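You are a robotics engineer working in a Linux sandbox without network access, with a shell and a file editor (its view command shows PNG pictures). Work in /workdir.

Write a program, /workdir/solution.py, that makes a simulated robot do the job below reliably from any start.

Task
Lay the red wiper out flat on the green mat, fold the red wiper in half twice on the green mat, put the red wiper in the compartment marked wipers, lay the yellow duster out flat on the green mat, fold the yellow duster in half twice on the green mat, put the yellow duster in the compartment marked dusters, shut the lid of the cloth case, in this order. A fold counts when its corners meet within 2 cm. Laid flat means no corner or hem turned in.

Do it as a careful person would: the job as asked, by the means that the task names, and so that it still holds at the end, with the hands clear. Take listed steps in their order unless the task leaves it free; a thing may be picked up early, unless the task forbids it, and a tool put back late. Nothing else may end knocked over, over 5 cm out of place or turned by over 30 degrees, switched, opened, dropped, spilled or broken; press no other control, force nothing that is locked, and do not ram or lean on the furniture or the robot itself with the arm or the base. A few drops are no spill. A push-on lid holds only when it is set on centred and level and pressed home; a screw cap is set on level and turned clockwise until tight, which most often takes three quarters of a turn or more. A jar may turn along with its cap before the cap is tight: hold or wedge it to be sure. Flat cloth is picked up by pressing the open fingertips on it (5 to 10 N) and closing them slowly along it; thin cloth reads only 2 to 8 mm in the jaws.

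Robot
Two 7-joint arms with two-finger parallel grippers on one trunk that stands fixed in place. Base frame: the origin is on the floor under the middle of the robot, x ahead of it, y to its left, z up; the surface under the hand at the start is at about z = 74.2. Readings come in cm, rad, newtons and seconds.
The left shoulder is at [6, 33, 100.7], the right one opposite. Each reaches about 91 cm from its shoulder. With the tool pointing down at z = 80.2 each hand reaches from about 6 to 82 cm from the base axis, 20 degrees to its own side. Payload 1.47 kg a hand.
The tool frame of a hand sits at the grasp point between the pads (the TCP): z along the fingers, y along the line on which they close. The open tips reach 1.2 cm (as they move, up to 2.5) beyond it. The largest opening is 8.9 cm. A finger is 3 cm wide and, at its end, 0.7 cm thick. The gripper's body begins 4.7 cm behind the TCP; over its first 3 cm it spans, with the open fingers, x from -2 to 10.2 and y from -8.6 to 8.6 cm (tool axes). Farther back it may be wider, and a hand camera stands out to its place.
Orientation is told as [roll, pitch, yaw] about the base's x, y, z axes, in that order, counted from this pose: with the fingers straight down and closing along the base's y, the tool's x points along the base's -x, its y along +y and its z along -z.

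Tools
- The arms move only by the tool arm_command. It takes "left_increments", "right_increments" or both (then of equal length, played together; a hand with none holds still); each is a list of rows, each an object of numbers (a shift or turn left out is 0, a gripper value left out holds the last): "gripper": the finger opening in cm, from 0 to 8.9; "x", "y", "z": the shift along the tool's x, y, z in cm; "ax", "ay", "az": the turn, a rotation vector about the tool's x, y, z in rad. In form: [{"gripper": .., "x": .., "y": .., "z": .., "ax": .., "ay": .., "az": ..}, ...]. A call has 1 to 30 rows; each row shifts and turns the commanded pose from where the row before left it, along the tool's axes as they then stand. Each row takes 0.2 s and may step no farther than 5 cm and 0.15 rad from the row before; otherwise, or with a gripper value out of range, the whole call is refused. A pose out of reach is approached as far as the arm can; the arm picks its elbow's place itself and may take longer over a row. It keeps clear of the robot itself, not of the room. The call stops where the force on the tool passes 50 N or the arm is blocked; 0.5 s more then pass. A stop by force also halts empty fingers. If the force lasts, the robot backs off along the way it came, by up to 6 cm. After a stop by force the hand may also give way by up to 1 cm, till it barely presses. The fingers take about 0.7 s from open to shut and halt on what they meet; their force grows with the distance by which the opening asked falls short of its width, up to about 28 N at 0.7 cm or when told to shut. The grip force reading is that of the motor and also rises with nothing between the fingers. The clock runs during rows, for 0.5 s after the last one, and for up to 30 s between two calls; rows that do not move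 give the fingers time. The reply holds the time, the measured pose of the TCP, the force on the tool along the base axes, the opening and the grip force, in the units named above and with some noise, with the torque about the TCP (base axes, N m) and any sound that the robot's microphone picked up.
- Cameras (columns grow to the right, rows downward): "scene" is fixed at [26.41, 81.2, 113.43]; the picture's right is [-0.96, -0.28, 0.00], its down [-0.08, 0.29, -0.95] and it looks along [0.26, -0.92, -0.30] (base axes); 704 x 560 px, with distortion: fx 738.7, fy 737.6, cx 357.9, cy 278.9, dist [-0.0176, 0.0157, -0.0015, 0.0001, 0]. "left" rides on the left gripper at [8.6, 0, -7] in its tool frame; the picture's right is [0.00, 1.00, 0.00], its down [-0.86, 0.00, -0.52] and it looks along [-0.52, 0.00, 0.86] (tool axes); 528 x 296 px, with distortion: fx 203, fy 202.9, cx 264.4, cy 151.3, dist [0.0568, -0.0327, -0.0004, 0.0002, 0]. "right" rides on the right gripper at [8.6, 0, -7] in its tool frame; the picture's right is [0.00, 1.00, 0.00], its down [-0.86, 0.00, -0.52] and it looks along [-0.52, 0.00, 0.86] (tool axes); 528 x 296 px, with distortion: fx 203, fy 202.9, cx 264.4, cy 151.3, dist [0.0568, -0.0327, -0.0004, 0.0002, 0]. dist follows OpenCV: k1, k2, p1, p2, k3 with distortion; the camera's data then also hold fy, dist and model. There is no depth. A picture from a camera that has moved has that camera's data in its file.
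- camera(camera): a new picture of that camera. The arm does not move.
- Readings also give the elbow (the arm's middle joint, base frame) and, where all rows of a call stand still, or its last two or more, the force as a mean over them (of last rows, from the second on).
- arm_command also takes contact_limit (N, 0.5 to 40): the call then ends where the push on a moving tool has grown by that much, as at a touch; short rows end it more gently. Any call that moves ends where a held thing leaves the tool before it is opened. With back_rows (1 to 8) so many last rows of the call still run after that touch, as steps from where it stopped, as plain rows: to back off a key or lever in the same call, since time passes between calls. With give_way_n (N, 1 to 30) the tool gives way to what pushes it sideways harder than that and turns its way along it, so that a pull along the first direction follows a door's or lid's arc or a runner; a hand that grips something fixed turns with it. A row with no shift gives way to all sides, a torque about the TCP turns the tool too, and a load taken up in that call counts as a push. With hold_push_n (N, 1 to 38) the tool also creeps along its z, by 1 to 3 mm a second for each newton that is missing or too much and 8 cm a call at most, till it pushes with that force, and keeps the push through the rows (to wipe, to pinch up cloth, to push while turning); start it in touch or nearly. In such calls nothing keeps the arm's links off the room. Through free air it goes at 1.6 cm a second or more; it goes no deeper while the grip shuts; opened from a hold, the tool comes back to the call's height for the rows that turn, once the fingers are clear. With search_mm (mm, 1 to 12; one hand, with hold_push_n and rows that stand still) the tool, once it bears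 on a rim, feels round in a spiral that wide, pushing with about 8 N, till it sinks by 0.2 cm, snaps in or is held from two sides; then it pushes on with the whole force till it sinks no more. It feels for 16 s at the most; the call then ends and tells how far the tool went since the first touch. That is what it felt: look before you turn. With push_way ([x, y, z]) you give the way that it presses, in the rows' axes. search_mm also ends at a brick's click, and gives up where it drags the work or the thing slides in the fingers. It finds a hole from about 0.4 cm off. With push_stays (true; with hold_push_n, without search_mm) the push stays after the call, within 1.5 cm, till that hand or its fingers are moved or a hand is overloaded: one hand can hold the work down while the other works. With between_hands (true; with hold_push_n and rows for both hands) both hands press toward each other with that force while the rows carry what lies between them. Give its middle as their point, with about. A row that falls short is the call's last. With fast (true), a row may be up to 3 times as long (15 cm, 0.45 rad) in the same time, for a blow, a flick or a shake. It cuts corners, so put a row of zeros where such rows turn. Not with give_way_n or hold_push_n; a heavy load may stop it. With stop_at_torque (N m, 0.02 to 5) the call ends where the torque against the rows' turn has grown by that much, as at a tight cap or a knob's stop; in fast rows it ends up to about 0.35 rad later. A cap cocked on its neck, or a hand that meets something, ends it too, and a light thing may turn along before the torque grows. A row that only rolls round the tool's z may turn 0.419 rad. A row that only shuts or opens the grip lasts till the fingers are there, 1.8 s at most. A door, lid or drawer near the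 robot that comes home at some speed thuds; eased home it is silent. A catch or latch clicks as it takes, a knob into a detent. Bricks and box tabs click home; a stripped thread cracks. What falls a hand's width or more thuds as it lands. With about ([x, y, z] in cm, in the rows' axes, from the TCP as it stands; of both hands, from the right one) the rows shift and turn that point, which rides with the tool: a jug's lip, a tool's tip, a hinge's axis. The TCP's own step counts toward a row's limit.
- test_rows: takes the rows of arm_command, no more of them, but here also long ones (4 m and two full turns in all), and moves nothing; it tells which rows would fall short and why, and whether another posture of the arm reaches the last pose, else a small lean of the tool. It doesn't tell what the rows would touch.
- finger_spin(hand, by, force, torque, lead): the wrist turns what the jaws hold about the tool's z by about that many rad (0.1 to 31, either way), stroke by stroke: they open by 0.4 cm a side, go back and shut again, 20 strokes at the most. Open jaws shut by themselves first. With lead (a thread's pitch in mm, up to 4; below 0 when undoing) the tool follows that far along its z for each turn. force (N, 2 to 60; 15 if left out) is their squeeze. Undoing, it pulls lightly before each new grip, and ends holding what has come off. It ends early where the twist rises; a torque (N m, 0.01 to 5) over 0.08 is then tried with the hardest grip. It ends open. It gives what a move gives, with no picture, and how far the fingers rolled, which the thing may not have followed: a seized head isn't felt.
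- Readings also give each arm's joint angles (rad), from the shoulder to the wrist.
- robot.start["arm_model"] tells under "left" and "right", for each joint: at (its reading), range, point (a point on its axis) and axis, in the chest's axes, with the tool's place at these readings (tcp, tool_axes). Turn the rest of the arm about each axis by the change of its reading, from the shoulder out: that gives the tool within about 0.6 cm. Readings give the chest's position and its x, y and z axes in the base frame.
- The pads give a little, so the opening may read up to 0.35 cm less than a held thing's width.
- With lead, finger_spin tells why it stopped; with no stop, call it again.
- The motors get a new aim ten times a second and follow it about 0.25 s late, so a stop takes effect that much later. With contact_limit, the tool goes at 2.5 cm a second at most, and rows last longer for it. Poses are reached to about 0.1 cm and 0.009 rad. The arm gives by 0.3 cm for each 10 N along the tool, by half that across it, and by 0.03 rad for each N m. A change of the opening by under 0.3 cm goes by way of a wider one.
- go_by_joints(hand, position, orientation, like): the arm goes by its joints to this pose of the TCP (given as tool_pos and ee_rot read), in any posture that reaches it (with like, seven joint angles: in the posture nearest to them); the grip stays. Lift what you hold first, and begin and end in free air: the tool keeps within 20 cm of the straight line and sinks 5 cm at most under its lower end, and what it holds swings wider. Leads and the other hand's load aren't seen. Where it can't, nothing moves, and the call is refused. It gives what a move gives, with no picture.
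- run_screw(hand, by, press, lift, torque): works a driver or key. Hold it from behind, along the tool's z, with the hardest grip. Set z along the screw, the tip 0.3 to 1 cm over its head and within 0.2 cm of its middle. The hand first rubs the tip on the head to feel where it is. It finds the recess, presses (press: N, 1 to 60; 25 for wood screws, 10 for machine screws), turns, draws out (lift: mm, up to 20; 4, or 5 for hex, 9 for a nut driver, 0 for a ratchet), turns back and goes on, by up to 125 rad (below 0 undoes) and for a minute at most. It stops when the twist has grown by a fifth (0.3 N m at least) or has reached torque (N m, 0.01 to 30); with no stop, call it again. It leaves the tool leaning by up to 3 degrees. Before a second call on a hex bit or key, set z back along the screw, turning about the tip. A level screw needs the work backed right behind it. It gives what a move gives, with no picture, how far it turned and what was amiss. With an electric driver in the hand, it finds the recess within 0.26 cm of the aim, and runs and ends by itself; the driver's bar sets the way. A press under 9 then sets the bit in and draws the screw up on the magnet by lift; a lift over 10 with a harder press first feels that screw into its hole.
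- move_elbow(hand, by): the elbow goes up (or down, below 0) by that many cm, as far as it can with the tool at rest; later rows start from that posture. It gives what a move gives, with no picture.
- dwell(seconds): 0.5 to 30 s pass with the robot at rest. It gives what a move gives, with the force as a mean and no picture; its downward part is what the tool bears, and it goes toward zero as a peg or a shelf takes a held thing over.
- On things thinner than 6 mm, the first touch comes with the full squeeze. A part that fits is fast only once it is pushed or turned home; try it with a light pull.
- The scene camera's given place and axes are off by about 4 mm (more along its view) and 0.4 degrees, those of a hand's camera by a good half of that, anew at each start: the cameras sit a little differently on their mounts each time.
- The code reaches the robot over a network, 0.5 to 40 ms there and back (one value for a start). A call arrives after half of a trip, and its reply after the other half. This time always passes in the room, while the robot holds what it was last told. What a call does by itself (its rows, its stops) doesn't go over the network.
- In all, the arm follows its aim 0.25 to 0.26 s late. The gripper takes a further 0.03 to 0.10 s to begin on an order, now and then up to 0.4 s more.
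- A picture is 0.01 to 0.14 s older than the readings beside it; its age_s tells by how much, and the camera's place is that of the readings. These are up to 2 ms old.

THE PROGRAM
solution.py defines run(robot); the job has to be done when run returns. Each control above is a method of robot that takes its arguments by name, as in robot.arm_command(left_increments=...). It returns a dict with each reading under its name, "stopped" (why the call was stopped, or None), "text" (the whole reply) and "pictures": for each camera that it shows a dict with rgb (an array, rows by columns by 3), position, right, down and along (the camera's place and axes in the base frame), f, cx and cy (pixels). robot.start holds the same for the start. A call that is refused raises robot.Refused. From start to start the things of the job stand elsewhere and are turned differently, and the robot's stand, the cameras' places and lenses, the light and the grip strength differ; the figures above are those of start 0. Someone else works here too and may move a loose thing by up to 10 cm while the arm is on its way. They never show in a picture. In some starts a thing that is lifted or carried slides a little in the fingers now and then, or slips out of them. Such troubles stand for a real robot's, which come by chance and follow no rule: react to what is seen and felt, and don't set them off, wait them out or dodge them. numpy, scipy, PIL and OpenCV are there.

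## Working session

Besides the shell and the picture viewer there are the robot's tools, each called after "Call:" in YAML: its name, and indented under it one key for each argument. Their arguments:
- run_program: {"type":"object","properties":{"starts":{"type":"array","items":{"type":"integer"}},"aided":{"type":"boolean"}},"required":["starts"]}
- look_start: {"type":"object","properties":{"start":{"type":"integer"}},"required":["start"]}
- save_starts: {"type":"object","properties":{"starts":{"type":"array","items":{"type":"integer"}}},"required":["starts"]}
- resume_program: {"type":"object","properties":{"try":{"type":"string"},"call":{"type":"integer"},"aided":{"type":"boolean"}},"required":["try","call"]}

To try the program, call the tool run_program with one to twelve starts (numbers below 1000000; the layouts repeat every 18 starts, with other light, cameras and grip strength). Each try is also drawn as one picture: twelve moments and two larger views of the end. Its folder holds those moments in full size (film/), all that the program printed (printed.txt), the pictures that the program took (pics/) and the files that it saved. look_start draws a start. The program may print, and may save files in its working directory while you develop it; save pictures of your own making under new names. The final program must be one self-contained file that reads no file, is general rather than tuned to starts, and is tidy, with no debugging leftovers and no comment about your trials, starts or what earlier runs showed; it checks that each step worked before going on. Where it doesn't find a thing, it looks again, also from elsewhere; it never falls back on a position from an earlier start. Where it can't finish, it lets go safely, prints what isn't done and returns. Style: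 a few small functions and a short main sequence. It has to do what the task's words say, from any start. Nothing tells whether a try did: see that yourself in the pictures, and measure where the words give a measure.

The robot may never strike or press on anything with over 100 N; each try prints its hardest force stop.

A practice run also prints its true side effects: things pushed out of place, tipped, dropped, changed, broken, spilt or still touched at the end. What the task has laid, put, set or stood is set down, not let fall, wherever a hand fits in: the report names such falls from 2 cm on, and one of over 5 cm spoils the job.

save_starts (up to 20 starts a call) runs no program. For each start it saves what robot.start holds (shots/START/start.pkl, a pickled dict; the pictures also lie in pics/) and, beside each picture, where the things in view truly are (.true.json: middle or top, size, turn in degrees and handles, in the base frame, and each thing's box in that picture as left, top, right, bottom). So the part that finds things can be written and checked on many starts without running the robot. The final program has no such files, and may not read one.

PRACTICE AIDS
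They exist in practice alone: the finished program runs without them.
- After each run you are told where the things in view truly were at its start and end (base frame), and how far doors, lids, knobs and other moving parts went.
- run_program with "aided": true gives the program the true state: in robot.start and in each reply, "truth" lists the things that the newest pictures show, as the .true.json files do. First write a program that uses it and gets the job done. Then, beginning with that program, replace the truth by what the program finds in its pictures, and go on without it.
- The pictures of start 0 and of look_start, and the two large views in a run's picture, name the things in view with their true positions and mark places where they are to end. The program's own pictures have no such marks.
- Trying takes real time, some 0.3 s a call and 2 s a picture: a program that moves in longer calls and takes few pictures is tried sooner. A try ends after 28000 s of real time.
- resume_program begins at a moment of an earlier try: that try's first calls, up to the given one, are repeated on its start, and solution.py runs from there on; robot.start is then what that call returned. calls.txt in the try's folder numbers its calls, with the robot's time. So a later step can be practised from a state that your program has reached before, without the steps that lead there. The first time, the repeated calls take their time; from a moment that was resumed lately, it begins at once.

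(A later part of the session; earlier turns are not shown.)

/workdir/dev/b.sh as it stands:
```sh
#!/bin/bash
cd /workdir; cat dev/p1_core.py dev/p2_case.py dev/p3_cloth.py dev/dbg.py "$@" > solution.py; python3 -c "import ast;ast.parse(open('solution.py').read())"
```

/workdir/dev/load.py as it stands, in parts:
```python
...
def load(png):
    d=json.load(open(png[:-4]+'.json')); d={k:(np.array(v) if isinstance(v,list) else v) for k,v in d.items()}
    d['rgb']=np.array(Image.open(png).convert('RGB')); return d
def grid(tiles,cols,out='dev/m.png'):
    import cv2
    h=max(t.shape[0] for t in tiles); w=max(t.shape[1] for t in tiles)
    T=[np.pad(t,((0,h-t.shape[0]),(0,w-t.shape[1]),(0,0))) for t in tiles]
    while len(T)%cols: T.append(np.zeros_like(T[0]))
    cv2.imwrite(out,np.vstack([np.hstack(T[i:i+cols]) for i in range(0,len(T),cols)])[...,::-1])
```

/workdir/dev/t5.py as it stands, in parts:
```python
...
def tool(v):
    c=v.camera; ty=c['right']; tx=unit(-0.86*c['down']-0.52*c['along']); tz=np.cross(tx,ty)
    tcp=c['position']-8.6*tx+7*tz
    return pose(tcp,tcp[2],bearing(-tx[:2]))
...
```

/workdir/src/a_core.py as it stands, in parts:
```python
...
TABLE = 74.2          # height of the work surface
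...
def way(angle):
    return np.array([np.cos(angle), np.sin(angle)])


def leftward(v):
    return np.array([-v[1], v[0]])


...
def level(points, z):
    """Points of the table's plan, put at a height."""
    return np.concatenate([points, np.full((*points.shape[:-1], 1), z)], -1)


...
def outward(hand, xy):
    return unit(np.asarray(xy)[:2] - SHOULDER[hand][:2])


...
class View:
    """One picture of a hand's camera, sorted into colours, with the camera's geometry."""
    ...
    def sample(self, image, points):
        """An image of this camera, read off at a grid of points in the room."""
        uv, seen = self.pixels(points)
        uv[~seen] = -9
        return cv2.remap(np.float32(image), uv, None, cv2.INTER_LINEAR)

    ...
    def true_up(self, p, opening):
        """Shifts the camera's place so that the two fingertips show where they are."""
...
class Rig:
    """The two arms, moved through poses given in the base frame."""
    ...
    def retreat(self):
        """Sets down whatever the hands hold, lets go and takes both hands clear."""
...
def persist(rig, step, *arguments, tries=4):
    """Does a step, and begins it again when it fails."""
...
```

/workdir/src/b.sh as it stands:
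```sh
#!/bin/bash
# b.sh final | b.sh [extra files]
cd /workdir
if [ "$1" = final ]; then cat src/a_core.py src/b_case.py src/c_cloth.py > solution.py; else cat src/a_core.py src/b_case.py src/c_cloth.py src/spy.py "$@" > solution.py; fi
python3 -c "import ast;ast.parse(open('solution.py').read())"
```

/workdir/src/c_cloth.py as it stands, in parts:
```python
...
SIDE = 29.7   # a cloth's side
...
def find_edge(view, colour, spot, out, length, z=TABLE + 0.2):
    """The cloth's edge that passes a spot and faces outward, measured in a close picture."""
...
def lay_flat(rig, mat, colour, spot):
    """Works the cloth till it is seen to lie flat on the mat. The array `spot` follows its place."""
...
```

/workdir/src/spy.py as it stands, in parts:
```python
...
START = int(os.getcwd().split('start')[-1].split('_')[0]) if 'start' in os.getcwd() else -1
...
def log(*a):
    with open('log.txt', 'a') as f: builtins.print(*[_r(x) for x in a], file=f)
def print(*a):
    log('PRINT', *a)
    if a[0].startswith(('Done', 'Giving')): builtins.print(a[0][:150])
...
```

```bash
cd /workdir; cat src/c_cloth.py
```

```text
# ---------------------------------------------------------------- cloth: seeing

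SIDE = 29.7   # a cloth's side


class Outline:
    """The outline of a cloth, seen from above."""

    STEP = 0.25

    def __init__(self, view, colour, z):
        _, parts, stats, _ = cv2.connectedComponentsWithStats(opened(view.from_above(view.colour[colour], z) > 0.5, 3))
        self.cover = parts == 1 + np.argmax(np.r_[stats[1:, cv2.CC_STAT_AREA], 0])
        self.area = self.cover.sum() * CELL ** 2
        self.found = self.whole = self.area > 100
        if not self.found:
            return
        hidden = view.from_above(view.clear, z) < 0.5
        self.whole = not (hidden & (cv2.dilate(self.cover.astype(np.uint8), np.ones((3, 3))) > 0)).any()
        edge = max(cv2.findContours(self.cover.astype(np.uint8), cv2.RETR_EXTERNAL, cv2.CHAIN_APPROX_NONE)[0], key=len)
        edge = gaussian_filter1d(from_cells(edge[:, 0, ::-1]), 1.0, axis=0, mode="wrap")
        run = np.concatenate([[0], np.cumsum(np.linalg.norm(np.diff(edge, axis=0), axis=1))])
        self.edge = np.stack([np.interp(np.arange(0, run[-1], self.STEP), run, e) for e in edge.T], 1)
        self.middle = from_cells(np.argwhere(self.cover).mean(0))

    def corners(self, widest=2.65):
        """The places where the outline juts out."""
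        k = int(4.0 / self.STEP)
        before, after = np.roll(self.edge, k, 0) - self.edge, np.roll(self.edge, -k, 0) - self.edge
        sense = np.sign(cross(self.edge, np.roll(self.edge, -1, 0)).sum())
        angle = np.arctan2(sense * cross(after, before), (after * before).sum(1)) % (2 * np.pi)
        sharpest = (angle == minimum_filter1d(angle, k + 1, mode="wrap")) & (angle < widest)
        return [Corner(self.edge[i], way(bearing(after[i]) + sense * angle[i] / 2), angle[i]) for i in np.flatnonzero(sharpest)]

    def inward(self, a, b):
        """The direction into the cloth, square to the line from a to b."""
        return leftward(unit(b - a)) * np.sign(cross(b - a, self.middle - a))

    def straying(self, a, b):
        """How far the cloth stands out beyond the line from a to b, plus how far its edge falls short of it."""
        out = (a - self.edge) @ self.inward(a, b)
        slot = np.int32(((self.edge - a) @ unit(b - a)) // 2)
        short = [-out[slot == s].max() for s in range(int(np.linalg.norm(b - a) // 2)) if (slot == s).any()]
        return out.max() + np.mean(np.maximum(short, 0))

    def frame(self):
        """Where the corners would be if the middle parts of the four sides ran on straight."""
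        box, lines = np.array(cv2.boxPoints(cv2.minAreaRect(np.float32(self.edge))), float), []
        for a, b in zip(box, np.roll(box, -1, 0)):
            share, off = (self.edge - a) @ (b - a) / ((b - a) @ (b - a)), np.abs(cross(unit(b - a), self.edge - a))
            near = self.edge[(abs(share - 0.5) < 0.3) & (off < 4)]
            fit = cv2.fitLine(np.float32(near if len(near) > 5 else [a, b]), cv2.DIST_HUBER, 0, 0.01, 0.01).ravel()
            lines.append((fit[2:], fit[:2]))
        return np.array([p + u * cross(q - p, v) / cross(u, v) for (p, u), (q, v) in zip(lines, np.roll(lines, 1, 0))], float)

    def ends(self, direction):
        """The frame's corners: the two that lie toward a direction, then the other two; the left one first."""
        frame = self.frame()
        frame = frame[np.argsort(-frame @ direction)]
        return np.array([pair[np.argsort(-cross(direction, pair))] for pair in (frame[:2], frame[2:])])

    def size(self, direction):
        """The distances between the middles of opposite sides, along a direction and across it."""
        ends = self.ends(direction)
        return np.array([np.linalg.norm(np.diff(ends.mean(axis), axis=0)) for axis in (1, 0)])

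    def flaw(self):
        """By how much the worst side is too short, or the worst corner or hem is turned in."""
        frame = self.frame()
        sides = np.roll(frame, -1, 0) - frame
        points = frame + np.linspace(0, 1, 12)[:, None, None] * sides
        missing = np.linalg.norm(points[..., None, :] - self.edge, axis=-1).min(-1)
        return max(np.abs(SIDE - np.linalg.norm(sides, axis=1)).max(), missing.max())

    def overhang(self, mat):
        return np.abs(self.edge - mat).max() - MAT_HALF

    def covers(self, points):
        return self.cover[tuple(np.moveaxis(np.int32(np.clip(to_cells(points) + 0.5, 0, np.array(MAP_SHAPE) - 1)), -1, 0))]

    def seat(self, tip, inward, opening):
        """The spot nearest to a tip where both open fingertips, closing inward, stand on the cloth."""
        turn = np.array([inward, leftward(inward)])
        spots = tip + np.stack(np.meshgrid(np.arange(0, 8, 0.2), np.arange(-5, 5, 0.2)), -1).reshape(-1, 2) @ turn
        sole = np.array([[opening / 2 + out, side] for out in (0.3, 0.9) for side in np.linspace(-1.5, 1.5, 7)])
        shares = [self.covers(spots[:, None] + sign * sole @ turn).mean(1) for sign in (1, -1)]
        return spots[np.argmin(np.linalg.norm(spots - tip, axis=1) + 50 * np.maximum(0.8 - np.minimum(*shares), 0))]


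def find_cloth(rig, colour, spot, distance, height=LOW, z=TABLE + 0.3):
    """A cloth's whole outline; it is sought at a spot first, then all over the table."""
    for place, away in [(spot, distance)] + [(p, 54) for p in LOOKOUTS]:
        cloth = Outline(rig.look_down(place, away, height), colour, z)
        if cloth.found and not cloth.whole:
            cloth = Outline(rig.look_down(cloth.middle + [3, 0], min(away + 12, 56), CLEAR), colour, z)
        if cloth.found:
            return cloth
        height = CLEAR
    raise Trouble(f"the {colour} cloth is not to be seen")


def find_edge(view, colour, spot, out, length, z=TABLE + 0.2):
    """The cloth's edge that passes a spot and faces outward, measured in a close picture."""
    s, t = np.arange(-7, 5, 0.05)[:, None], np.arange(-length / 2 - 4, length / 2 + 4, 0.1)
    points = level(spot + s[..., None] * out + t[:, None] * leftward(out), z)
    cover, clear = view.sample(view.colour[colour], points) > 0.5, view.sample(view.clear, points) > 0.5
    border = cover[:-6] & ~cover[1:-5] & ~cover[6:] & clear[6:]
    front = np.where(border, s[:-6], -np.inf).max(0)
    known = np.isfinite(front) & (np.abs(t) < length / 2 - 2)
    if known.sum() > 4 * length:
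        slope, offset = theilslopes(front[known], t[known], method="joint")[:2]
        band = np.abs(offset + slope * t - 1.7 - s) < 1
        inside = t[(cover & band).sum(0) > 20]
        if len(inside) and abs(np.ptp(inside) - length) < 2.5 and abs(inside[0] + inside[-1]) < 5:
            middle = (inside[0] + inside[-1]) / 2
            bulge = (front - offset - slope * t)[known][np.argsort(np.abs(t[known] - middle))[:50]]
            return Edge(spot + (offset + slope * middle + np.median(bulge)) * out + middle * leftward(out),
                        unit(leftward(out) + slope * out), np.ptp(inside))
    raise Trouble("the cloth's edge is not where it was seen")


def bared_width(view, edge):
    """How much of the lower layer shows at the middle of an edge; the upper hem draws a dark line on it."""
    depth, t = np.arange(0, 4.2, 0.05), np.arange(-3, 3, 0.1)
    points = level(edge.middle + depth[:, None, None] * leftward(edge.along) + t[:, None] * edge.along, TABLE + 0.3)
    dip = gaussian_filter(np.log(view.sample(view.rgb[..., 0], points) + 1), (3, 3), order=(2, 0)) * 9
    dip[(depth < 0.7) | (depth > 3.6)] = 0
    lined = dip.max(0) > 0.008
    return np.percentile(depth[dip.argmax(0)][lined], 35) if lined.mean() > 0.5 else 0.0


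# ---------------------------------------------------------------- cloth: handling

PINCH_Z = TABLE + TIP + 0.3
PINCH = 4.0   # the opening from which cloth is pinched


def clearance(left, right):
    """The gap between the two arms with their hands and cameras, seen from above."""
    share = np.linspace(0, 1, 25)[:, None]
    parts = []
    for hand, p in zip(HANDS, (left, right)):
        arm = SHOULDER[hand][:2] + share * (p[:2] - SHOULDER[hand][:2])
        body = p[:2] + np.array([[-9, 0], [-5, 0], [0, 5], [0, -5]]) @ [way(p[3]), leftward(way(p[3]))]
        parts.append((np.vstack([arm, body]), np.r_[np.full(len(arm), 6.0), np.full(len(body), 3.5)]))
    (a, ra), (b, rb) = parts
    return (np.linalg.norm(a[:, None] - b, axis=-1) - ra[:, None] - rb).min()


def grasps_at(hand, xy, inward):
    """The grasps in which a hand can pinch at a spot with its jaws along a direction, the easier one first."""
    grasps = [Grasp(aim(hand, xy, PINCH_Z, bearing(inward) + side * np.pi / 2), side) for side in (1, -1)]
    return sorted((g for g in grasps if abs(twist(hand, g.pose)) < 2.7 and 22 < stretch(hand, g.pose) < 65.5),
                  key=lambda g: abs(twist(hand, g.pose)))


def best_pair(lefts, rights):
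    """The cost of the most comfortable pair of grasps for the two hands, and that pair."""
    pairs = [(max(0, 6 - gap) ** 2 / 8 + 0.15 * (abs(twist("left", a.pose)) + abs(twist("right", b.pose))), {"left": a, "right": b})
             for a in lefts for b in rights for gap in [clearance(a.pose, b.pose)] if gap > 1.5 and a.pose[1] > b.pose[1] - 12]
    return cheapest(pairs)


def cheapest(options):
    return min(options, key=lambda option: option[0], default=(np.inf, None))


def hover(rig, poses, opening, above=3.5, height=LOW):
    rig.travel({h: shifted(p, z=above) for h, p in poses.items()}, height, grip=opening)


def descend(rig, poses):
    """Brings hovering hands straight over their poses, then down to them."""
    rig.move({h: [shifted(p, z=min(1.5, rig.where(h)[2] - p[2])), p] for h, p in poses.items()}, 10)


def stroke(rig, grasps, first, last, force):
    """Opens or shuts the fingers slowly while they press on the cloth."""
    widths = np.linspace(first, last, int(abs(last - first) / 0.4) + 1)
    rig.command({h: [{}, {}] + [{"gripper": float(b), "y": float(g.side * (b - a) / 2), "z": float(tips(a) - tips(b))}
                                for a, b in zip(widths, widths[1:])] for h, g in grasps.items()}, hold_push_n=force)


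def slide(rig, poses, shift, force=5.0):
    """Presses the fingertips on the cloth and draws its top layer along."""
    descend(rig, poses)
    steps = int(np.linalg.norm(shift) / 0.5) + 1
    rig.command({h: [{}] * 3 + [row_between(p, shifted(p, shift / steps))] * steps + [{}] for h, p in poses.items()}, hold_push_n=force)


def check_hold(rig, hands):
    if not all(map(rig.holds, hands)):
        raise Trouble("a hand has no cloth")


def pinch(rig, grasps, opening=PINCH, force=7.0):
    """Pinches up the cloth under hovering hands."""
    descend(rig, {h: g.pose for h, g in grasps.items()})
    stroke(rig, grasps, opening, 0, force)
    rig.rise(grasps, 2.5, 5, grip=0)
    check_hold(rig, grasps)


def pick(rig, grasps, opening=PINCH):
    hover(rig, {h: g.pose for h, g in grasps.items()}, opening, 6)
    pinch(rig, grasps, opening)


class Pair:
    """Both hands, moved as one with the cloth between them. Its angle is square to the line through the hands."""

    def __init__(self, rig):
        self.rig = rig
        self.poses = {h: rig.where(h) for h in HANDS}
        gap = (self.poses["left"] - self.poses["right"])[:2]
        self.centre, self.span = self.poses["right"][:2] + gap / 2, np.linalg.norm(gap)
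        self.angle = wrapped(bearing(gap) - np.pi / 2)

    def paths(self, stages, angle, span=None):
        """The hands' poses for stages (centre, height of the fingertips), at an angle or at a list of angles."""
        paths = {h: [] for h in HANDS}
        for (centre, height), angle in zip(stages, np.broadcast_to(angle, len(stages))):
            turn = np.array([way(angle - self.angle), leftward(way(angle - self.angle))])
            for hand, p in self.poses.items():
                xy = centre + (p[:2] - self.centre) @ turn * (span or self.span) / self.span
                paths[hand].append(pose(xy, TABLE + TIP + height, p[3] + angle - self.angle, p[4:] @ turn))
        return paths

    def carry(self, stages, angle, speed, span=None, **options):
        self.rig.move(self.paths(stages, angle, span), speed, grip=0, **options)
        check_hold(self.rig, HANDS)

    def bring(self, goal, angle, heights, speed):
        """Lifts the cloth to the first height, and turns it on its way to a goal, which it reaches at the second."""
        shares = np.array([0, 0.33, 0.67, 1])
        self.carry([(self.centre + (goal - self.centre) * s, np.interp(s, [0, 0.5], heights)) for s in shares],
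                   self.angle + (angle - self.angle) * shares, speed)

    def lay(self, goal, angle, sense, track, speed=9.0):
        """Lays the hanging halves down, trailing, along a track of (distance past the goal, height); lets go and tips the fold over."""
        stages = [(goal + sense * past * way(angle), height) for past, height in track]
        self.carry(stages[:-1], angle, speed)
        self.rig.grip(HANDS, 2.0)
        self.rig.move(self.paths([stages[-1], (stages[-1][0], 11)], angle), 7)


# ---------------------------------------------------------------- laying out

def work_spot(mat, slack):
    """The place nearest to both arms among those within a slack of the mat's middle."""
    return np.clip([50.0, -2.0], mat - slack, mat + slack)


def open_up(rig, mat, colour, cloth, last_hold):
    """Draws the heap out over the mat by a tip, and takes a second hold at the widest point of its side."""
    corners = sorted(cloth.corners(), key=lambda c: 6 * abs(c.angle - np.pi / 2) - np.linalg.norm(c.point - last_hold))
    grasps = [g for c in corners for g in grasps_at("left", cloth.seat(c.point, c.inward, 4.8), c.inward)
              if g.pose[0] + max(9, -12 * np.cos(g.pose[3])) < mat[0] + 33]
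    if not grasps:
        raise Trouble("the cloth is out of the left hand's reach")
    first, direction = grasps[0], way(0.7)
    end = np.minimum(mat + [17, 15], [65, 14])
    pick(rig, {"left": first}, 4.8)
    last_hold[:] = end
    heading = bearing(direction) + np.pi / 2
    track = [pose(end - 38 * s * direction, TABLE + TIP + 1.5 + 38.5 * s, heading) for s in (1, 0.75, 0.5, 0.25, 0)]
    rig.move({"left": [shifted(rig.where("left"), z=22)] + track}, 20, grip=0)
    check_hold(rig, ["left"])
    rig.travel({"right": aim("right", end - 20 * direction - [1.7, 4], TABLE + 36.5, np.pi, (0.35, 0))}, grip=8.9)
    kite, options = Outline(rig.look("right"), colour, TABLE + 0.3), []
    for corner in kite.corners(widest=2.8) if kite.found else []:
        apart, inward = np.linalg.norm(corner.point - end), kite.inward(corner.point, end)
        cost, pair = best_pair([Grasp(rig.where("left"), first.side)], grasps_at("right", kite.seat(corner.point, inward, PINCH), inward))
        if apart > 19 and pair:
            cost += abs(apart - 25) / 4 + 2 * abs(corner.angle - np.pi / 2) - abs(cross(direction, corner.point - end)) / 3
            options.append((cost, pair))
    if not options:
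        raise Trouble("the cloth offers no second hold")
    pair = cheapest(options)[1]
    pick(rig, {"right": pair["right"]})
    return pair


def trailing_side(cloth, sense, holds):
    """Grasps at the ends of the stretch of outline that looks most like a whole side and was laid down first."""
    corners, options = cloth.corners(), []
    rear = min(sense * c.point[0] for c in corners)
    for a in corners:
        for b in corners:
            apart, behind = np.linalg.norm(a.point - b.point), sense * a.point[0] - rear
            if 18 < apart < 1.2 * SIDE and behind <= min(sense * b.point[0] - rear, 6):
                inward = cloth.inward(a.point, b.point)
                spots = [cloth.seat(c.point, inward, PINCH) for c in (a, b)]
                cost, pair = cheapest([best_pair(grasps_at("left", p, inward), grasps_at("right", q, inward)) for p, q in (spots, spots[::-1])])
                cost += (abs(apart - SIDE) + behind) / 4 + cloth.straying(a.point, b.point) / 2
                cost += 1.5 * abs(a.angle - np.pi / 2) + abs(b.angle - np.pi / 2) + any(np.linalg.norm(b.point - p) < 8 for p in holds)
                options.append((cost, pair))
    return cheapest(options)[1]


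def lay_out(rig, grasps, centre, sense):
    """Lifts the cloth by both hands, pulls it taut and lays it down, drawing it along x; tells where the hands let go."""
    pair, ahead = Pair(rig), np.array([sense, 0.0])
    start = centre - 15.7 * ahead
    pair.bring(start, 0.0, (14, 34), 20)
    pair.carry([(start, 34)], 0.0, 2.5, max(pair.span, SIDE + 3), contact_limit=2.5)
    track = [(start + past * ahead, height) for past, height in ((2, 27), (12, 18), (22, 9), (31, 0.7))]
    pair.carry(track, 0.0, 20, Pair(rig).span - 0.6)
    holds = [rig.where(h)[:2] for h in HANDS]
    stroke(rig, grasps, 0.2, PINCH + 2, 4.0)
    rig.rise(HANDS, 8)
    return holds


def unroll(rig, cloth, sense):
    """Slides the cloth back by its trailing corners, which unrolls what is turned under at its other end."""
    corners = cloth.ends(np.array([-sense, 0.0]))[0][::-sense]
    across = unit(corners[0] - corners[1])
    back = sense * leftward(across)
    poses = {h: aim(h, corner - 2.0 * back - side * 2.5 * across, PINCH_Z, bearing(-side * across))
             for h, corner, side in zip(HANDS, corners, (1, -1))}
    hover(rig, poses, 0.3, 5)
    slide(rig, poses, 6.5 * back, 6.0)
    rig.rise(HANDS, 6, 10, grip=2.0)


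def lay_flat(rig, mat, colour, spot):
    """Works the cloth till it is seen to lie flat on the mat. The array `spot` follows its place."""
    centre, sense, holds, lays, flaw, last_hold = work_spot(mat, 3.5), 1, [], 0, np.inf, None
    for _ in range(20):
        try:
            cloth = find_cloth(rig, colour, spot, 44 if lays else 52)
            spot[:], before, flaw = cloth.middle, flaw, cloth.flaw()
            if flaw < 1.0 and cloth.overhang(mat) < 0:
                return
            room = MAT_HALF + (sense * (cloth.edge - mat)[:, 0]).min()
            if lays and cloth.area > 700 and room > 3 and 1.0 <= flaw < before - 0.7:
                unroll(rig, cloth, sense)
                spot[0] -= 4 * sense
                continue
            grasps = trailing_side(cloth, sense, holds) if lays and (lays < 5 or cloth.area > 700) else None
            if grasps:
                pick(rig, grasps)
                left, right = (g.pose[:2] for g in grasps.values())
                sense = -1 if cross(left - right, cloth.middle - right) < 0 else 1
            else:
                last_hold = cloth.middle if last_hold is None else last_hold
                lays, sense, spot[:] = 0, 1, centre
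                grasps = open_up(rig, mat, colour, cloth, last_hold)
            holds = lay_out(rig, grasps, centre, sense)
            lays, flaw, spot[:] = lays + 1, np.inf, centre + [4 * sense, 0]
        except Trouble as trouble:
            print(f"laying out the {colour} cloth: {trouble}; going on")
            rig.retreat()
    raise Trouble(f"the {colour} cloth does not come to lie flat")


# ---------------------------------------------------------------- folding and stowing

LEAD = 0.55                    # the half that lands on top gains twice this much, so it is taken that much shorter
STRIP = np.radians(60)         # the way the first fold faces, at which both arms have room for the second
FOLD_TRACK = [(-8.5, 12), (-2.5, 7), (3.5, 2), (5.5, 0.8), (8.5, 1.5)]
STOW_TRACK = [(-7, 14), (-6.3, 11), (-1.3, 7), (3.2, 3), (5.2, 1.5), (7, 2.3)]


def fold_down(rig, goal, angle, sense):
    pair = Pair(rig)
    pair.bring(goal - sense * 10.5 * way(angle), angle, (16.5, 16.5), 10)
    pair.lay(goal, angle, sense, FOLD_TRACK)


def fold_first(rig, mat, colour, spot):
    """Folds the flat cloth into a strip."""
    cloth = find_cloth(rig, colour, spot, 44)
    if cloth.flaw() > 1.6:
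        raise Spoilt("it no longer lies flat")
    middles = dict(zip(HANDS, cloth.ends(np.array([0.0, 1.0])).mean(1)))
    across = unit(middles["left"] - middles["right"])
    outs = {"left": across, "right": -across}

    def poses():
        return {h: aim(h, middles[h] - 2.0 * outs[h] + LEAD * leftward(across), PINCH_Z, bearing(across)) for h in HANDS}

    spot[:] = cloth.middle
    hover(rig, poses(), PINCH)
    middles = {h: find_edge(rig.look_closely(h), colour, middles[h], outs[h], SIDE).middle for h in HANDS}
    pinch(rig, {h: Grasp(p, 0) for h, p in poses().items()})
    spot[:] = work_spot(mat, np.array([3.0, 5.0]))
    fold_down(rig, spot, STRIP, 1)


def bare_hem(rig, colour, spot, inward):
    """Slides the strip's upper layer back till a fingertip fits on the lower hem; gives that edge and the width bared."""
    hold = aim("right", spot + 3.5 * inward, PINCH_Z, bearing(inward))
    hover(rig, {"right": hold}, PINCH + 0.4)
    for _ in range(5):
        view = rig.look_closely("right")
        edge = find_edge(view, colour, spot, -inward, SIDE)
        bared = bared_width(view, edge)
        if 1.55 < bared < 2.5:
            return edge, bared
        press = pose(edge.middle + (bared + 2.0) * inward, PINCH_Z + 0.1, hold[3])
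        slide(rig, {"right": press}, (1.9 - bared + 0.5 * np.sign(1.9 - bared)) * inward)
        rig.move({"right": [shifted(rig.where("right"), z=1.5), shifted(hold, z=3.5)]}, 8)
    raise Spoilt("its lower hem cannot be bared")


def fold_second(rig, mat, colour, spot, sense):
    """Folds the strip into a packet whose new fold faces along x, in the given sense.

    On the mat a pinch takes the top layer alone. So the open edge is pinched up by its bared lower hem,
    the upper layer is slid home over the ridge that this leaves, and the ridge is then taken with both layers.
    """
    strip = find_cloth(rig, colour, spot, 38)
    width, length = strip.size(way(STRIP))
    if not (SIDE / 2 - 0.9 < width < SIDE / 2 + 1.0 and abs(length - SIDE) < 1.3):
        raise Spoilt("its first fold is off")
    spot[:] = strip.middle
    fold, hem = strip.ends(way(STRIP)).mean(1)
    inward = unit(fold - hem)
    lead = sense * LEAD * leftward(inward)
    edge, bared = bare_hem(rig, colour, hem, inward)

    def on_hem(depth, z=0.1):
        return aim("right", edge.middle + lead + depth * inward, PINCH_Z + z, bearing(inward))

    def on_fold(middle):
        return aim("left", middle + lead - 0.6 * inward, PINCH_Z + 0.1, bearing(-inward))

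    rig.move({"right": [on_hem(bared - 1.9, 3.5)]})
    hover(rig, {"left": on_fold(fold)}, PINCH + 0.4)
    poses = {"left": on_fold(find_edge(rig.look_closely("left"), colour, fold, inward, SIDE, TABLE + 0.4).middle),
             "right": on_hem(bared - 1.9)}
    descend(rig, poses)
    stroke(rig, {h: Grasp(p, 0) for h, p in poses.items()}, PINCH + 0.4, 0, 8.0)
    check_hold(rig, HANDS)
    rig.move({"right": [on_hem(bared - 1.9, 0.3)]}, 5)
    rig.grip(["right"], PINCH)
    rig.move({"right": [on_hem(bared - 1.9, 0.9), on_hem(bared - 0.1, 0.9)]}, 5)
    slide(rig, {"right": on_hem(bared - 0.1, 0.2)}, -(bared + 0.2) * inward)
    rig.move({"right": [on_hem(-0.2, 0.9), on_hem(1.2, 0.9), on_hem(1.2, 0.6)]}, 5)
    rig.grip(HANDS, 0)
    rig.move({h: [shifted(rig.where(h), z=TABLE + 5.2 - rig.where(h)[2])] for h in HANDS}, 5, grip=0)
    check_hold(rig, HANDS)
    spot[:] = np.clip([47.5, 10.0], mat - 11.5, mat + 11.5)
    fold_down(rig, spot - [sense, 0], 0.0, sense)


def find_packet(rig, colour, spot, height=LOW, z=TABLE + 0.6):
    """The twice folded cloth's outline, if its layers cover one another."""
    packet = find_cloth(rig, colour, spot, 26 if height == LOW else 34, height, z)
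    spot[:] = packet.middle
    if np.abs(packet.size(np.array([1.0, 0.0])) - SIDE / 2).max() > 1.6 or packet.area < 190:
        raise Spoilt("its corners do not meet")
    return packet


def stow(rig, mat, colour, spot, sense, case):
    """Fetches the case, with the cloth's compartment next to the packet, and lays the packet in."""
    packet = find_packet(rig, colour, spot, CLEAR if case[1] > mat[1] - 40 else LOW)
    move_case(rig, mat, case, np.array([max(mat[0] - 13.5, 45), packet.edge[:, 1].min() - 22.5, np.pi * (sense > 0)]))
    middles = dict(zip(HANDS, find_packet(rig, colour, spot, CLEAR).ends(np.array([0.0, 1.0])).mean(1)))
    across = unit(middles["left"] - middles["right"])
    ahead = -sense * leftward(across)

    def grasps(left, right):
        across = unit(left - right)
        ahead = -sense * leftward(across)
        return {h: Grasp(aim(h, (left + right) / 2 - 0.85 * ahead + side * 6.4 * across, PINCH_Z + 0.5, bearing(-side * across),
                             -0.1 * ahead - side * 0.07 * across), sense * side) for h, side in zip(HANDS, (1, -1))}

    rough = grasps(*(middles[h] + SIDE / 4 * ahead for h in HANDS))
    hover(rig, {h: g.pose for h, g in rough.items()}, 3.8, 4, CLEAR)
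    edges = [find_edge(rig.look_closely(h), colour, middles[h], side * across, SIDE / 2, TABLE + 0.5) for h, side in zip(HANDS, (1, -1))]
    pinch(rig, grasps(*(e.middle + e.along * np.sign(e.along @ ahead) * e.length / 2 for e in edges)), 3.8, 8.0)
    pair, angle = Pair(rig), wrapped(2 * case[2]) / 2
    spot[:] = on_case(case, [0, -sense * CASE_HALF[1] / 2, 0])[:2]
    pair.carry([(pair.centre - back * ahead, height) for back, height in ((2, 8), (6, 14), (8, 20))], pair.angle, 10)
    pair.carry([(spot - sense * 5 * way(angle), 20)], angle, 10)
    pair.lay(spot, angle, sense, STOW_TRACK, 7)
    target = spot.copy()
    if np.abs(find_packet(rig, colour, spot, CLEAR, TABLE + 1.0).edge - target).max() > CASE_HALF[0] + 0.5:
        raise Spoilt("it does not lie within its compartment")


# ---------------------------------------------------------------- the job

def put_away(rig, mat, case, colour, sense):
    """Lays a cloth out, folds it twice and stows it; begins anew if it loses its shape on the way."""
    spot = mat + [0.0, 38.0]
    for _ in range(4):
        try:
            persist(rig, move_case, mat, case, np.array([*(mat - [2, 47]), -np.pi / 2]))
            lay_flat(rig, mat, colour, spot)
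            persist(rig, fold_first, mat, colour, spot)
            persist(rig, fold_second, mat, colour, spot, sense)
            persist(rig, stow, mat, colour, spot, sense, case)
            return
        except Spoilt as spoilt:
            print(f"the {colour} cloth: {spoilt}; laying it out anew")
            rig.retreat()
    raise Trouble(f"the {colour} cloth keeps losing its shape")


def run(robot):
    rig = Rig(robot)
    undone = ["fold and stow the red wiper", "fold and stow the yellow duster", "put the case back and shut its lid"]
    try:
        mat, home = persist(rig, survey)
        case = home.copy()
        for colour, sense in (("red", 1), ("yellow", -1)):
            put_away(rig, mat, case, colour, sense)
            undone.pop(0)
        persist(rig, move_case, mat, case, home - [*(1.5 * outward("right", home)), 0])
        persist(rig, shut_lid, case)
        print("Done: both cloths are folded and in the shut case.")
    except (Trouble, robot.Refused) as trouble:
        print(f"Giving up, as {trouble}. Not done: {'; '.join(undone)}.")
    rig.retreat()
```

```bash
cd /workdir; cat dev/t5.py; cat dev/load.py; cat dev/show.sh; cat dev/top.py; cat dev/close.py; nproc; free -g; ls runs | tail -30
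```

```text
import sys,re
sys.path.insert(0,'/workdir'); exec(open('dev/load.py').read())
from solution import *
import solution as S
def tool(v):
    c=v.camera; ty=c['right']; tx=unit(-0.86*c['down']-0.52*c['along']); tz=np.cross(tx,ty)
    tcp=c['position']-8.6*tx+7*tz
    return pose(tcp,tcp[2],bearing(-tx[:2]))
for f,op,L in [('019_start9/pics/150_right',4.01,1),('019_start9/pics/151_left',3.95,1),('020_start9/pics/150_right',4.01,1),('020_start9/pics/151_left',3.95,1),('021_start9/pics/158_right',4.38,1),('021_start9/pics/167_right',3.95,.87),('021_start9/pics/173_right',3.95,.87),('020_start9/pics/181_right',3.8,.5),('020_start9/pics/182_left',3.8,.5)]:
    v=View(load('runs/'+f+'.png')); p=tool(v); b=v.camera['position'].copy(); v.true_up(p,op)
    out=-way(p[3]); spot=p[:2].copy()
    if L==.5: spot=spot+[6.4,1.1]
    try:
        e=find_edge(v,'yellow',spot,out,SIDE*L); r=((e.middle-p[:2])@out,(e.middle-p[:2])@leftward(out),e.length,bared_width(v,e))
    except Trouble as t: r=[0]
    print(f,np.round((v.camera['position']-b)@axes(p),2),np.round(r,2))
import json, glob, numpy as np
from PIL import Image
def load(png):
    d=json.load(open(png[:-4]+'.json')); d={k:(np.array(v) if isinstance(v,list) else v) for k,v in d.items()}
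    d['rgb']=np.array(Image.open(png).convert('RGB')); return d
def grid(tiles,cols,out='dev/m.png'):
    import cv2
    h=max(t.shape[0] for t in tiles); w=max(t.shape[1] for t in tiles)
    T=[np.pad(t,((0,h-t.shape[0]),(0,w-t.shape[1]),(0,0))) for t in tiles]
    while len(T)%cols: T.append(np.zeros_like(T[0]))
    cv2.imwrite(out,np.vstack([np.hstack(T[i:i+cols]) for i in range(0,len(T),cols)])[...,::-1])
#!/bin/bash
# show.sh RUNDIR [cols] [w] : montage of all pictures named in the log
cd /workdir; python3 dev/mont.py ${2:-3} ${3:-528} $(grep -o "pics/[0-9a-z_]*.png" runs/$1/log.txt | sed "s#^#runs/$1/#")
# top.py z x y pic [x y pic ...]: sharpened top views, 40 px/cm, ticks every 2 cm
import sys
exec(open('dev/load.py').read());exec(open('dev/p1_core.py').read())
def top(f,c,z,R=10,sc=40):
    v=View(load(f)); s=np.arange(R,-R,-1/sc)
    P=np.dstack([c[0]+s[:,None]+0*s[None],c[1]+s[None]+0*s[:,None],np.full((len(s),len(s)),z)])
    im=np.dstack([v.sample(v.camera['rgb'][...,i],P) for i in range(3)])
    g=im.mean(-1,keepdims=True); im=im+1.5*(g-cv2.GaussianBlur(g,(0,0),sc*.3)[...,None])
    im=np.uint8(np.clip(im,0,255)).copy()
    for k in range(0,2*R,2): cv2.line(im,(k*sc,0),(k*sc,8),(255,255,255));cv2.line(im,(0,k*sc),(8,k*sc),(255,255,255))
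    return im
if __name__=='__main__':
    a=sys.argv[2:]; grid([top(a[i+2],(float(a[i]),float(a[i+1])),float(sys.argv[1])) for i in range(0,len(a),3)],2)
# close.py pics... : top view (25 px/cm) in the hand's frame around the TCP; grid lines 1 cm apart near TCP
import sys
exec(open('dev/load.py').read());exec(open('dev/p1_core.py').read())
def close(f, z=TABLE+0.15, sc=25, X=(-7,5), Y=17):
    v=View(load(f)); c=v.camera
    ty=c['right']; tx=-0.86*c['down']-0.52*c['along']; tx=unit(tx); tz=np.cross(tx,ty)
    tcp=c['position']-8.6*tx+7*tz
    tip=tcp+2.5*tz; a=unit(tx[:2]); b=unit(ty[:2])
    s,t=np.arange(X[1],X[0],-1/sc),np.arange(-Y,Y,1/sc)
    P=np.dstack([tip[:2]+s[:,None,None]*a+t[:,None]*b,np.full((len(s),len(t)),z)])
    im=np.dstack([v.sample(c['rgb'][...,i],P) for i in range(3)]); im=np.uint8(np.clip(im*1.2,0,255)).copy()
    for k in (-1.5,0,1.5): cv2.line(im,(int((Y-1)*sc),int((X[1]-k)*sc)),(int((Y+1)*sc),int((X[1]-k)*sc)),(0,0,255),1)
    cv2.putText(im,f[5:]+' tip %.2f %.2f %.2f'%tuple(tip),(2,12),0,.4,(255,255,255))
    return im
if __name__=='__main__': grid([close(f) for f in sys.argv[1:]],2)
2
               total        used        free      shared  buff/cache   available
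Mem:               3           0           3           0           0           3
Swap:              0           0           0
009_start3
009_start4
009_start5
009_start6
009_start7
009_start8
009_start9
010_start0
010_start1
010_start10
010_start11
010_start2
010_start3
010_start4
010_start5
010_start6
010_start7
010_start8
010_start9
011_start9
012_start9
013_start9
014_start9
015_start9
016_start9
017_start9
018_start9
019_start9
020_start9
021_start9
```

View /workdir/start0/pics/000_scene.png

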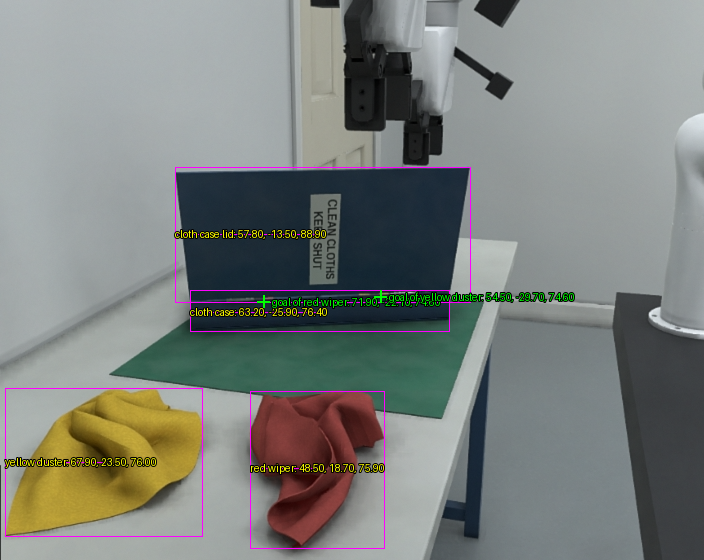

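```bash
cd /workdir; python3 dev/t5.py; python3 dev/close.py runs/019_start9/pics/150_right.png runs/019_start9/pics/151_left.png runs/021_start9/pics/158_right.png runs/021_start9/pics/167_right.png runs/021_start9/pics/173_right.png runs/020_start9/pics/181_right.png runs/020_start9/pics/182_left.png
```

```text
019_start9/pics/150_right [0.21 0.11 0.13] [ 0.26  0.15 28.6   1.65]
019_start9/pics/151_left [0.12 0.2  0.07] [ 0.65 -0.55 32.    1.2 ]
020_start9/pics/150_right [0.21 0.1  0.13] [ 0.24  0.3  28.9   1.3 ]
020_start9/pics/151_left [0.12 0.21 0.07] [ 0.65 -0.3  31.7   1.48]
021_start9/pics/158_right [0.14 0.12 0.08] [ 0.25  0.2  28.9   1.7 ]
021_start9/pics/167_right [0.07 0.13 0.04] [ 2.15  0.08 26.    1.3 ]
021_start9/pics/173_right [0.19 0.14 0.11] [ 1.6   0.08 26.    0.7 ]
020_start9/pics/181_right [0. 0. 0.] [ 1.79  6.37 14.8   2.  ]
020_start9/pics/182_left [ 0.14 -0.03  0.1 ] [0]
```

View /workdir/dev/m.png

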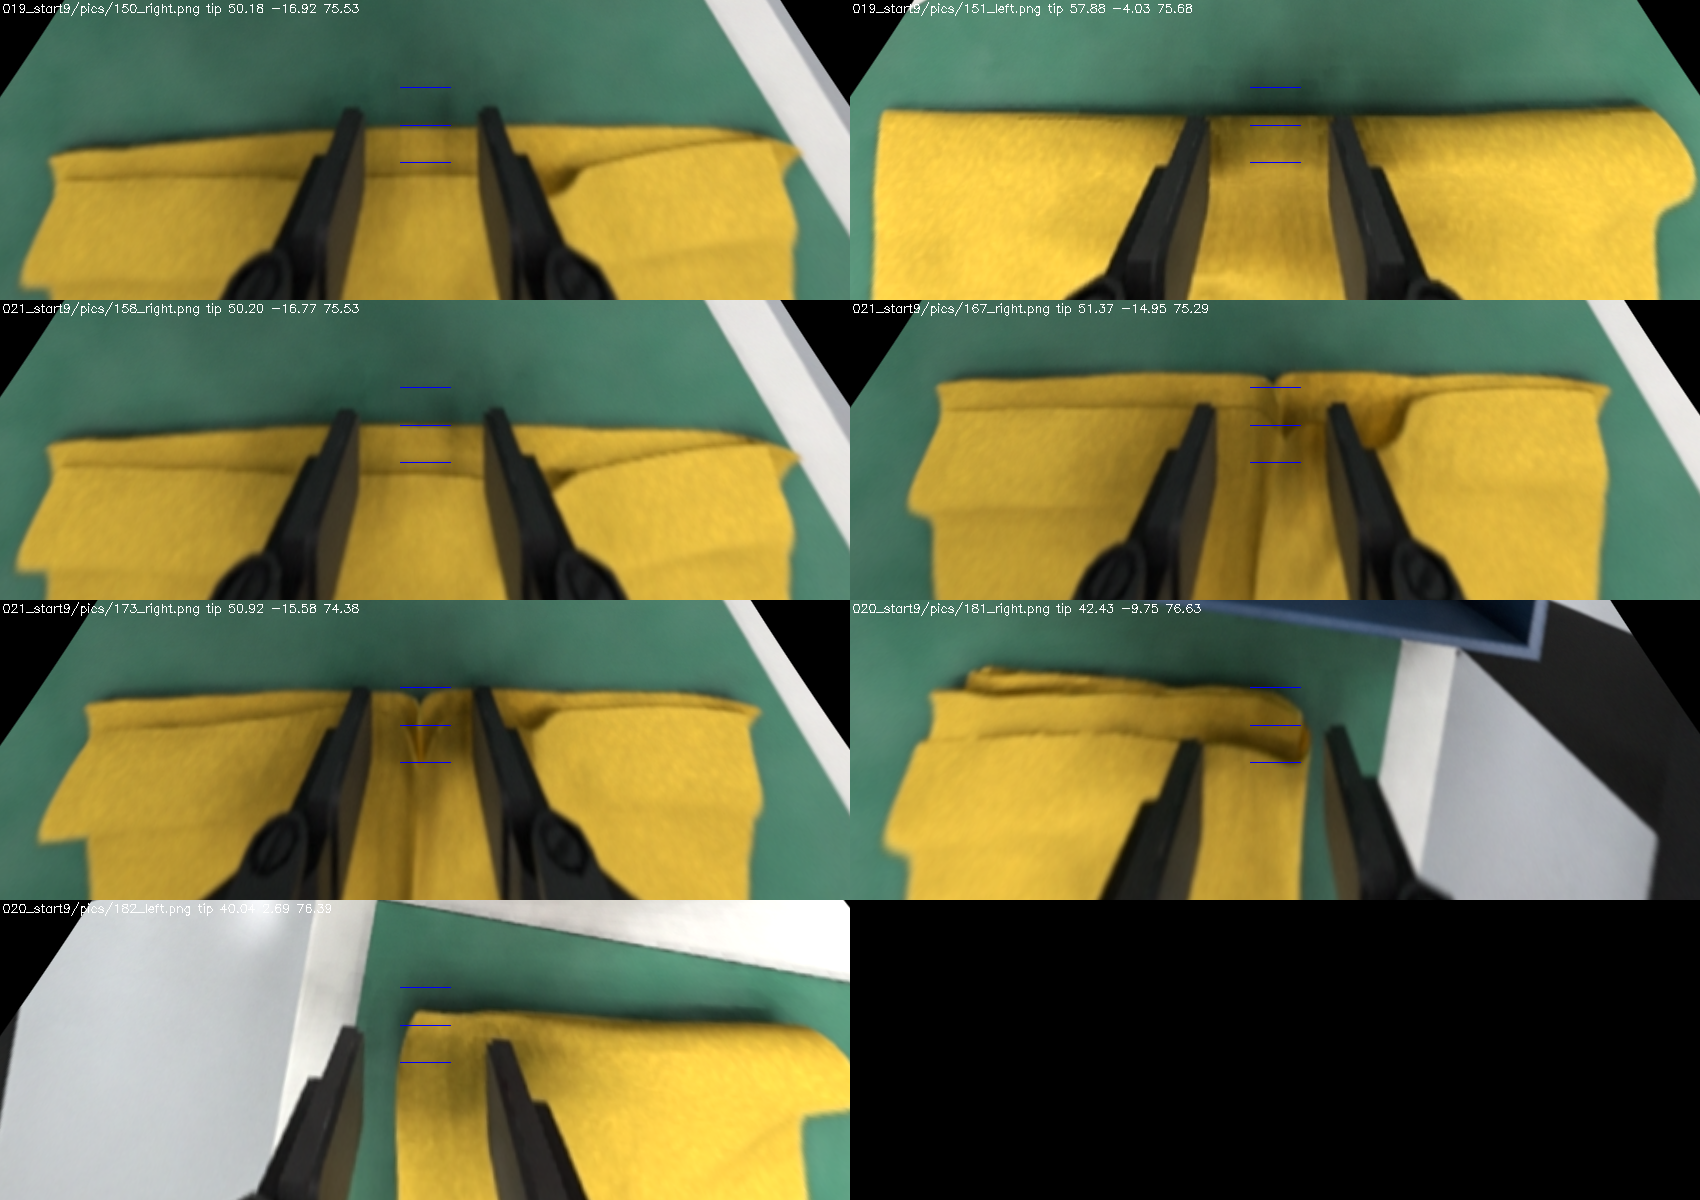

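```bash
cd /workdir; cat > dev/t6.py <<'EOF'
exec(open('dev/t5.py').read().split('for f,op,L')[0])
tiles=[]
for f,op,L in [('019_start9/pics/150_right',4.01,1),('019_start9/pics/151_left',3.95,1),('020_start9/pics/150_right',4.01,1),('020_start9/pics/151_left',3.95,1),('021_start9/pics/158_right',4.38,1),('021_start9/pics/167_right',3.95,.87)]:
    v=View(load('runs/'+f+'.png')); p=tool(v); v.true_up(p,op)
    out=-way(p[3]); spot=p[:2].copy()
    edge=find_edge(v,'yellow',spot,out,SIDE*L)
    depth, t = np.arange(0, 4.2, 0.05), np.arange(-8, 8, 0.1)
    points = level(edge.middle + depth[:, None, None] * leftward(edge.along) + t[:, None] * edge.along, TABLE + 0.3)
    L_=np.log(v.sample(v.rgb[..., 0], points) + 1)
    dip = gaussian_filter(L_, (3, 3), order=(2, 0)) * 9
    print(f, np.round(np.median(dip[:,65:95],1)[10:70:3]*1000).astype(int))
    a=np.uint8(np.clip(128+dip*3000,0,255)); b=np.uint8(np.clip((L_-L_.mean())*400+128,0,255))
    tiles.append(cv2.resize(np.dstack([np.vstack([a,b])]*3),None,fx=3,fy=2))
grid(tiles,3)
EOF
python3 dev/t6.py
```

```text
019_start9/pics/150_right [ -7  -5 -13 -22 -20  -6  15  52  57  -4 -45 -26  -5  -1  -3  -2  -2  -3
  -4  -6]
019_start9/pics/151_left [-31 -21 -10   1   8   6   2   1   0  -5 -18 -22 -17 -10  -8  -6  -1   4
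   2  -3]
020_start9/pics/150_right [-10 -12 -16 -13   4  45  44 -12 -33 -16  -4  -1  -2  -3  -2  -2  -2  -4
  -6  -6]
020_start9/pics/151_left [-24 -21 -12  -3   3   3   2   4   3  -5 -15 -20 -14  -7  -3  -1   2   2
  -1  -2]
021_start9/pics/158_right [ -4  -1  -9 -19 -22 -12   3  35  68  24 -39 -37 -11  -2   0  -2  -2  -2
  -4  -5]
021_start9/pics/167_right [-21 -21 -20 -16   5  14  12  10   9   9   1   0  -9 -11  -5  -4  -1  -2
  -3  -3]
```

View /workdir/dev/m.png

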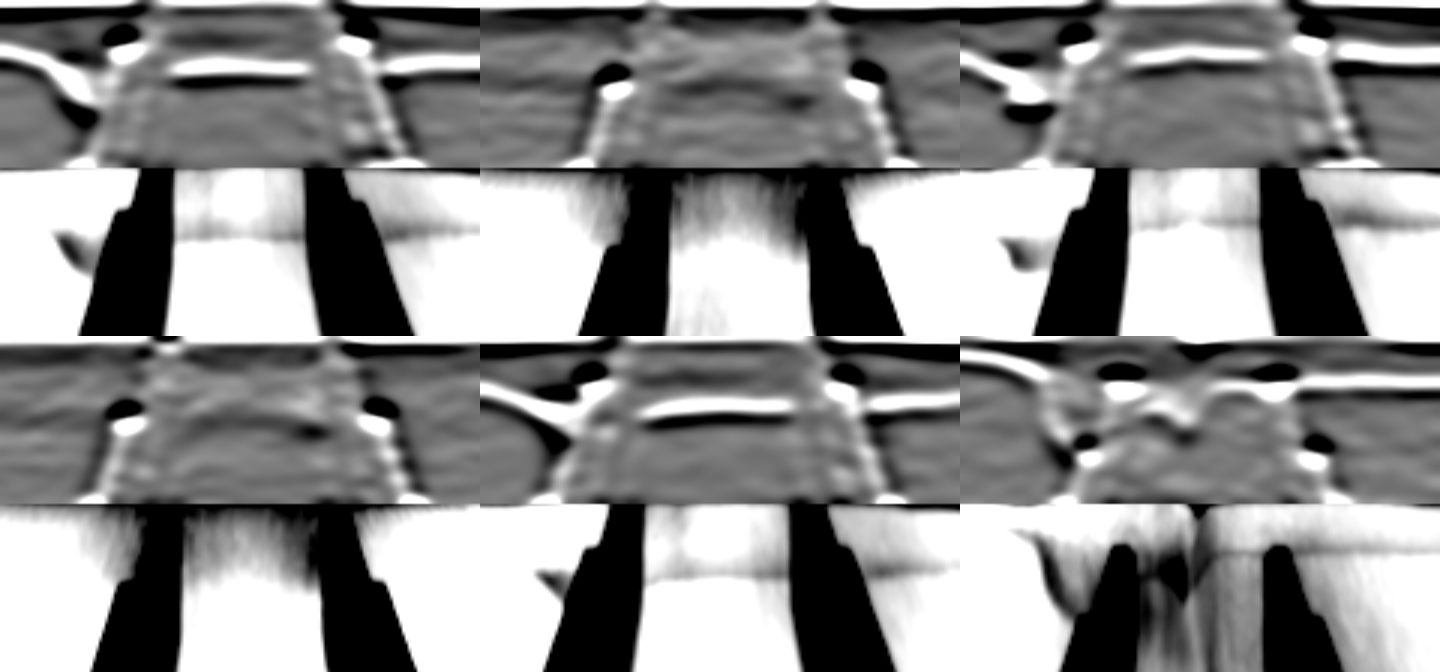

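```bash
cd /workdir; python3 - <<'EOF'
s=open('src/c_cloth.py').read()
s=s.replace("""    depth, t = np.arange(0, 4.2, 0.05), np.arange(-3, 3, 0.1)""","""    depth, t = np.arange(0, 4.2, 0.05), np.arange(-2, 2, 0.1)""")
s=s.replace("""    lined = dip.max(0) > 0.008
    return np.percentile(depth[dip.argmax(0)][lined], 35) if lined.mean() > 0.5 else 0.0""","""    lined = dip.max(0) > 0.02
    return np.percentile(depth[dip.argmax(0)][lined], 35) + 0.15 if lined.mean() > 0.5 else 0.0""")
s=s.replace("abs(np.ptp(inside) - length) < 2.5","abs(np.ptp(inside) - length) < 4")
s=s.replace("t = np.arange(-7, 5, 0.05)[:, None], np.arange(-length / 2 - 4, length / 2 + 4, 0.1)","t = np.arange(-7, 5, 0.05)[:, None], np.arange(-length / 2 - 5, length / 2 + 5, 0.1)")
s=s.replace("if 1.55 < bared < 2.5:","if 1.4 < bared < 2.5:")
open('src/c_cloth.py','w').write(s)
EOF
cat > dev/x1.py <<'EOF'

def experiment(robot):
    rig = Rig(robot)
    mat, home = persist(rig, survey)
    case = home.copy()
    colour, sense = (("red", 1), ("yellow", -1))[START % 2]
    spot = mat + [0.0, 38.0]
    try:
        persist(rig, move_case, mat, case, np.array([*(mat - [2, 47]), -np.pi / 2]))
        lay_flat(rig, mat, colour, spot)
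        persist(rig, fold_first, mat, colour, spot, tries=2)
        persist(rig, fold_second, mat, colour, spot, sense, tries=2)
        persist(rig, stow, mat, colour, spot, sense, case, tries=2)
    except (Spoilt, Trouble) as e:
        log('FAILED', e); rig.retreat()
    persist(rig, move_case, mat, case, home - [*(1.5 * outward("right", home)), 0])
    persist(rig, shut_lid, case, tries=2)
    rig.retreat()
EOF
src/b.sh dev/x1.py; python3 dev/t5.py
```

```text
(no output)
```

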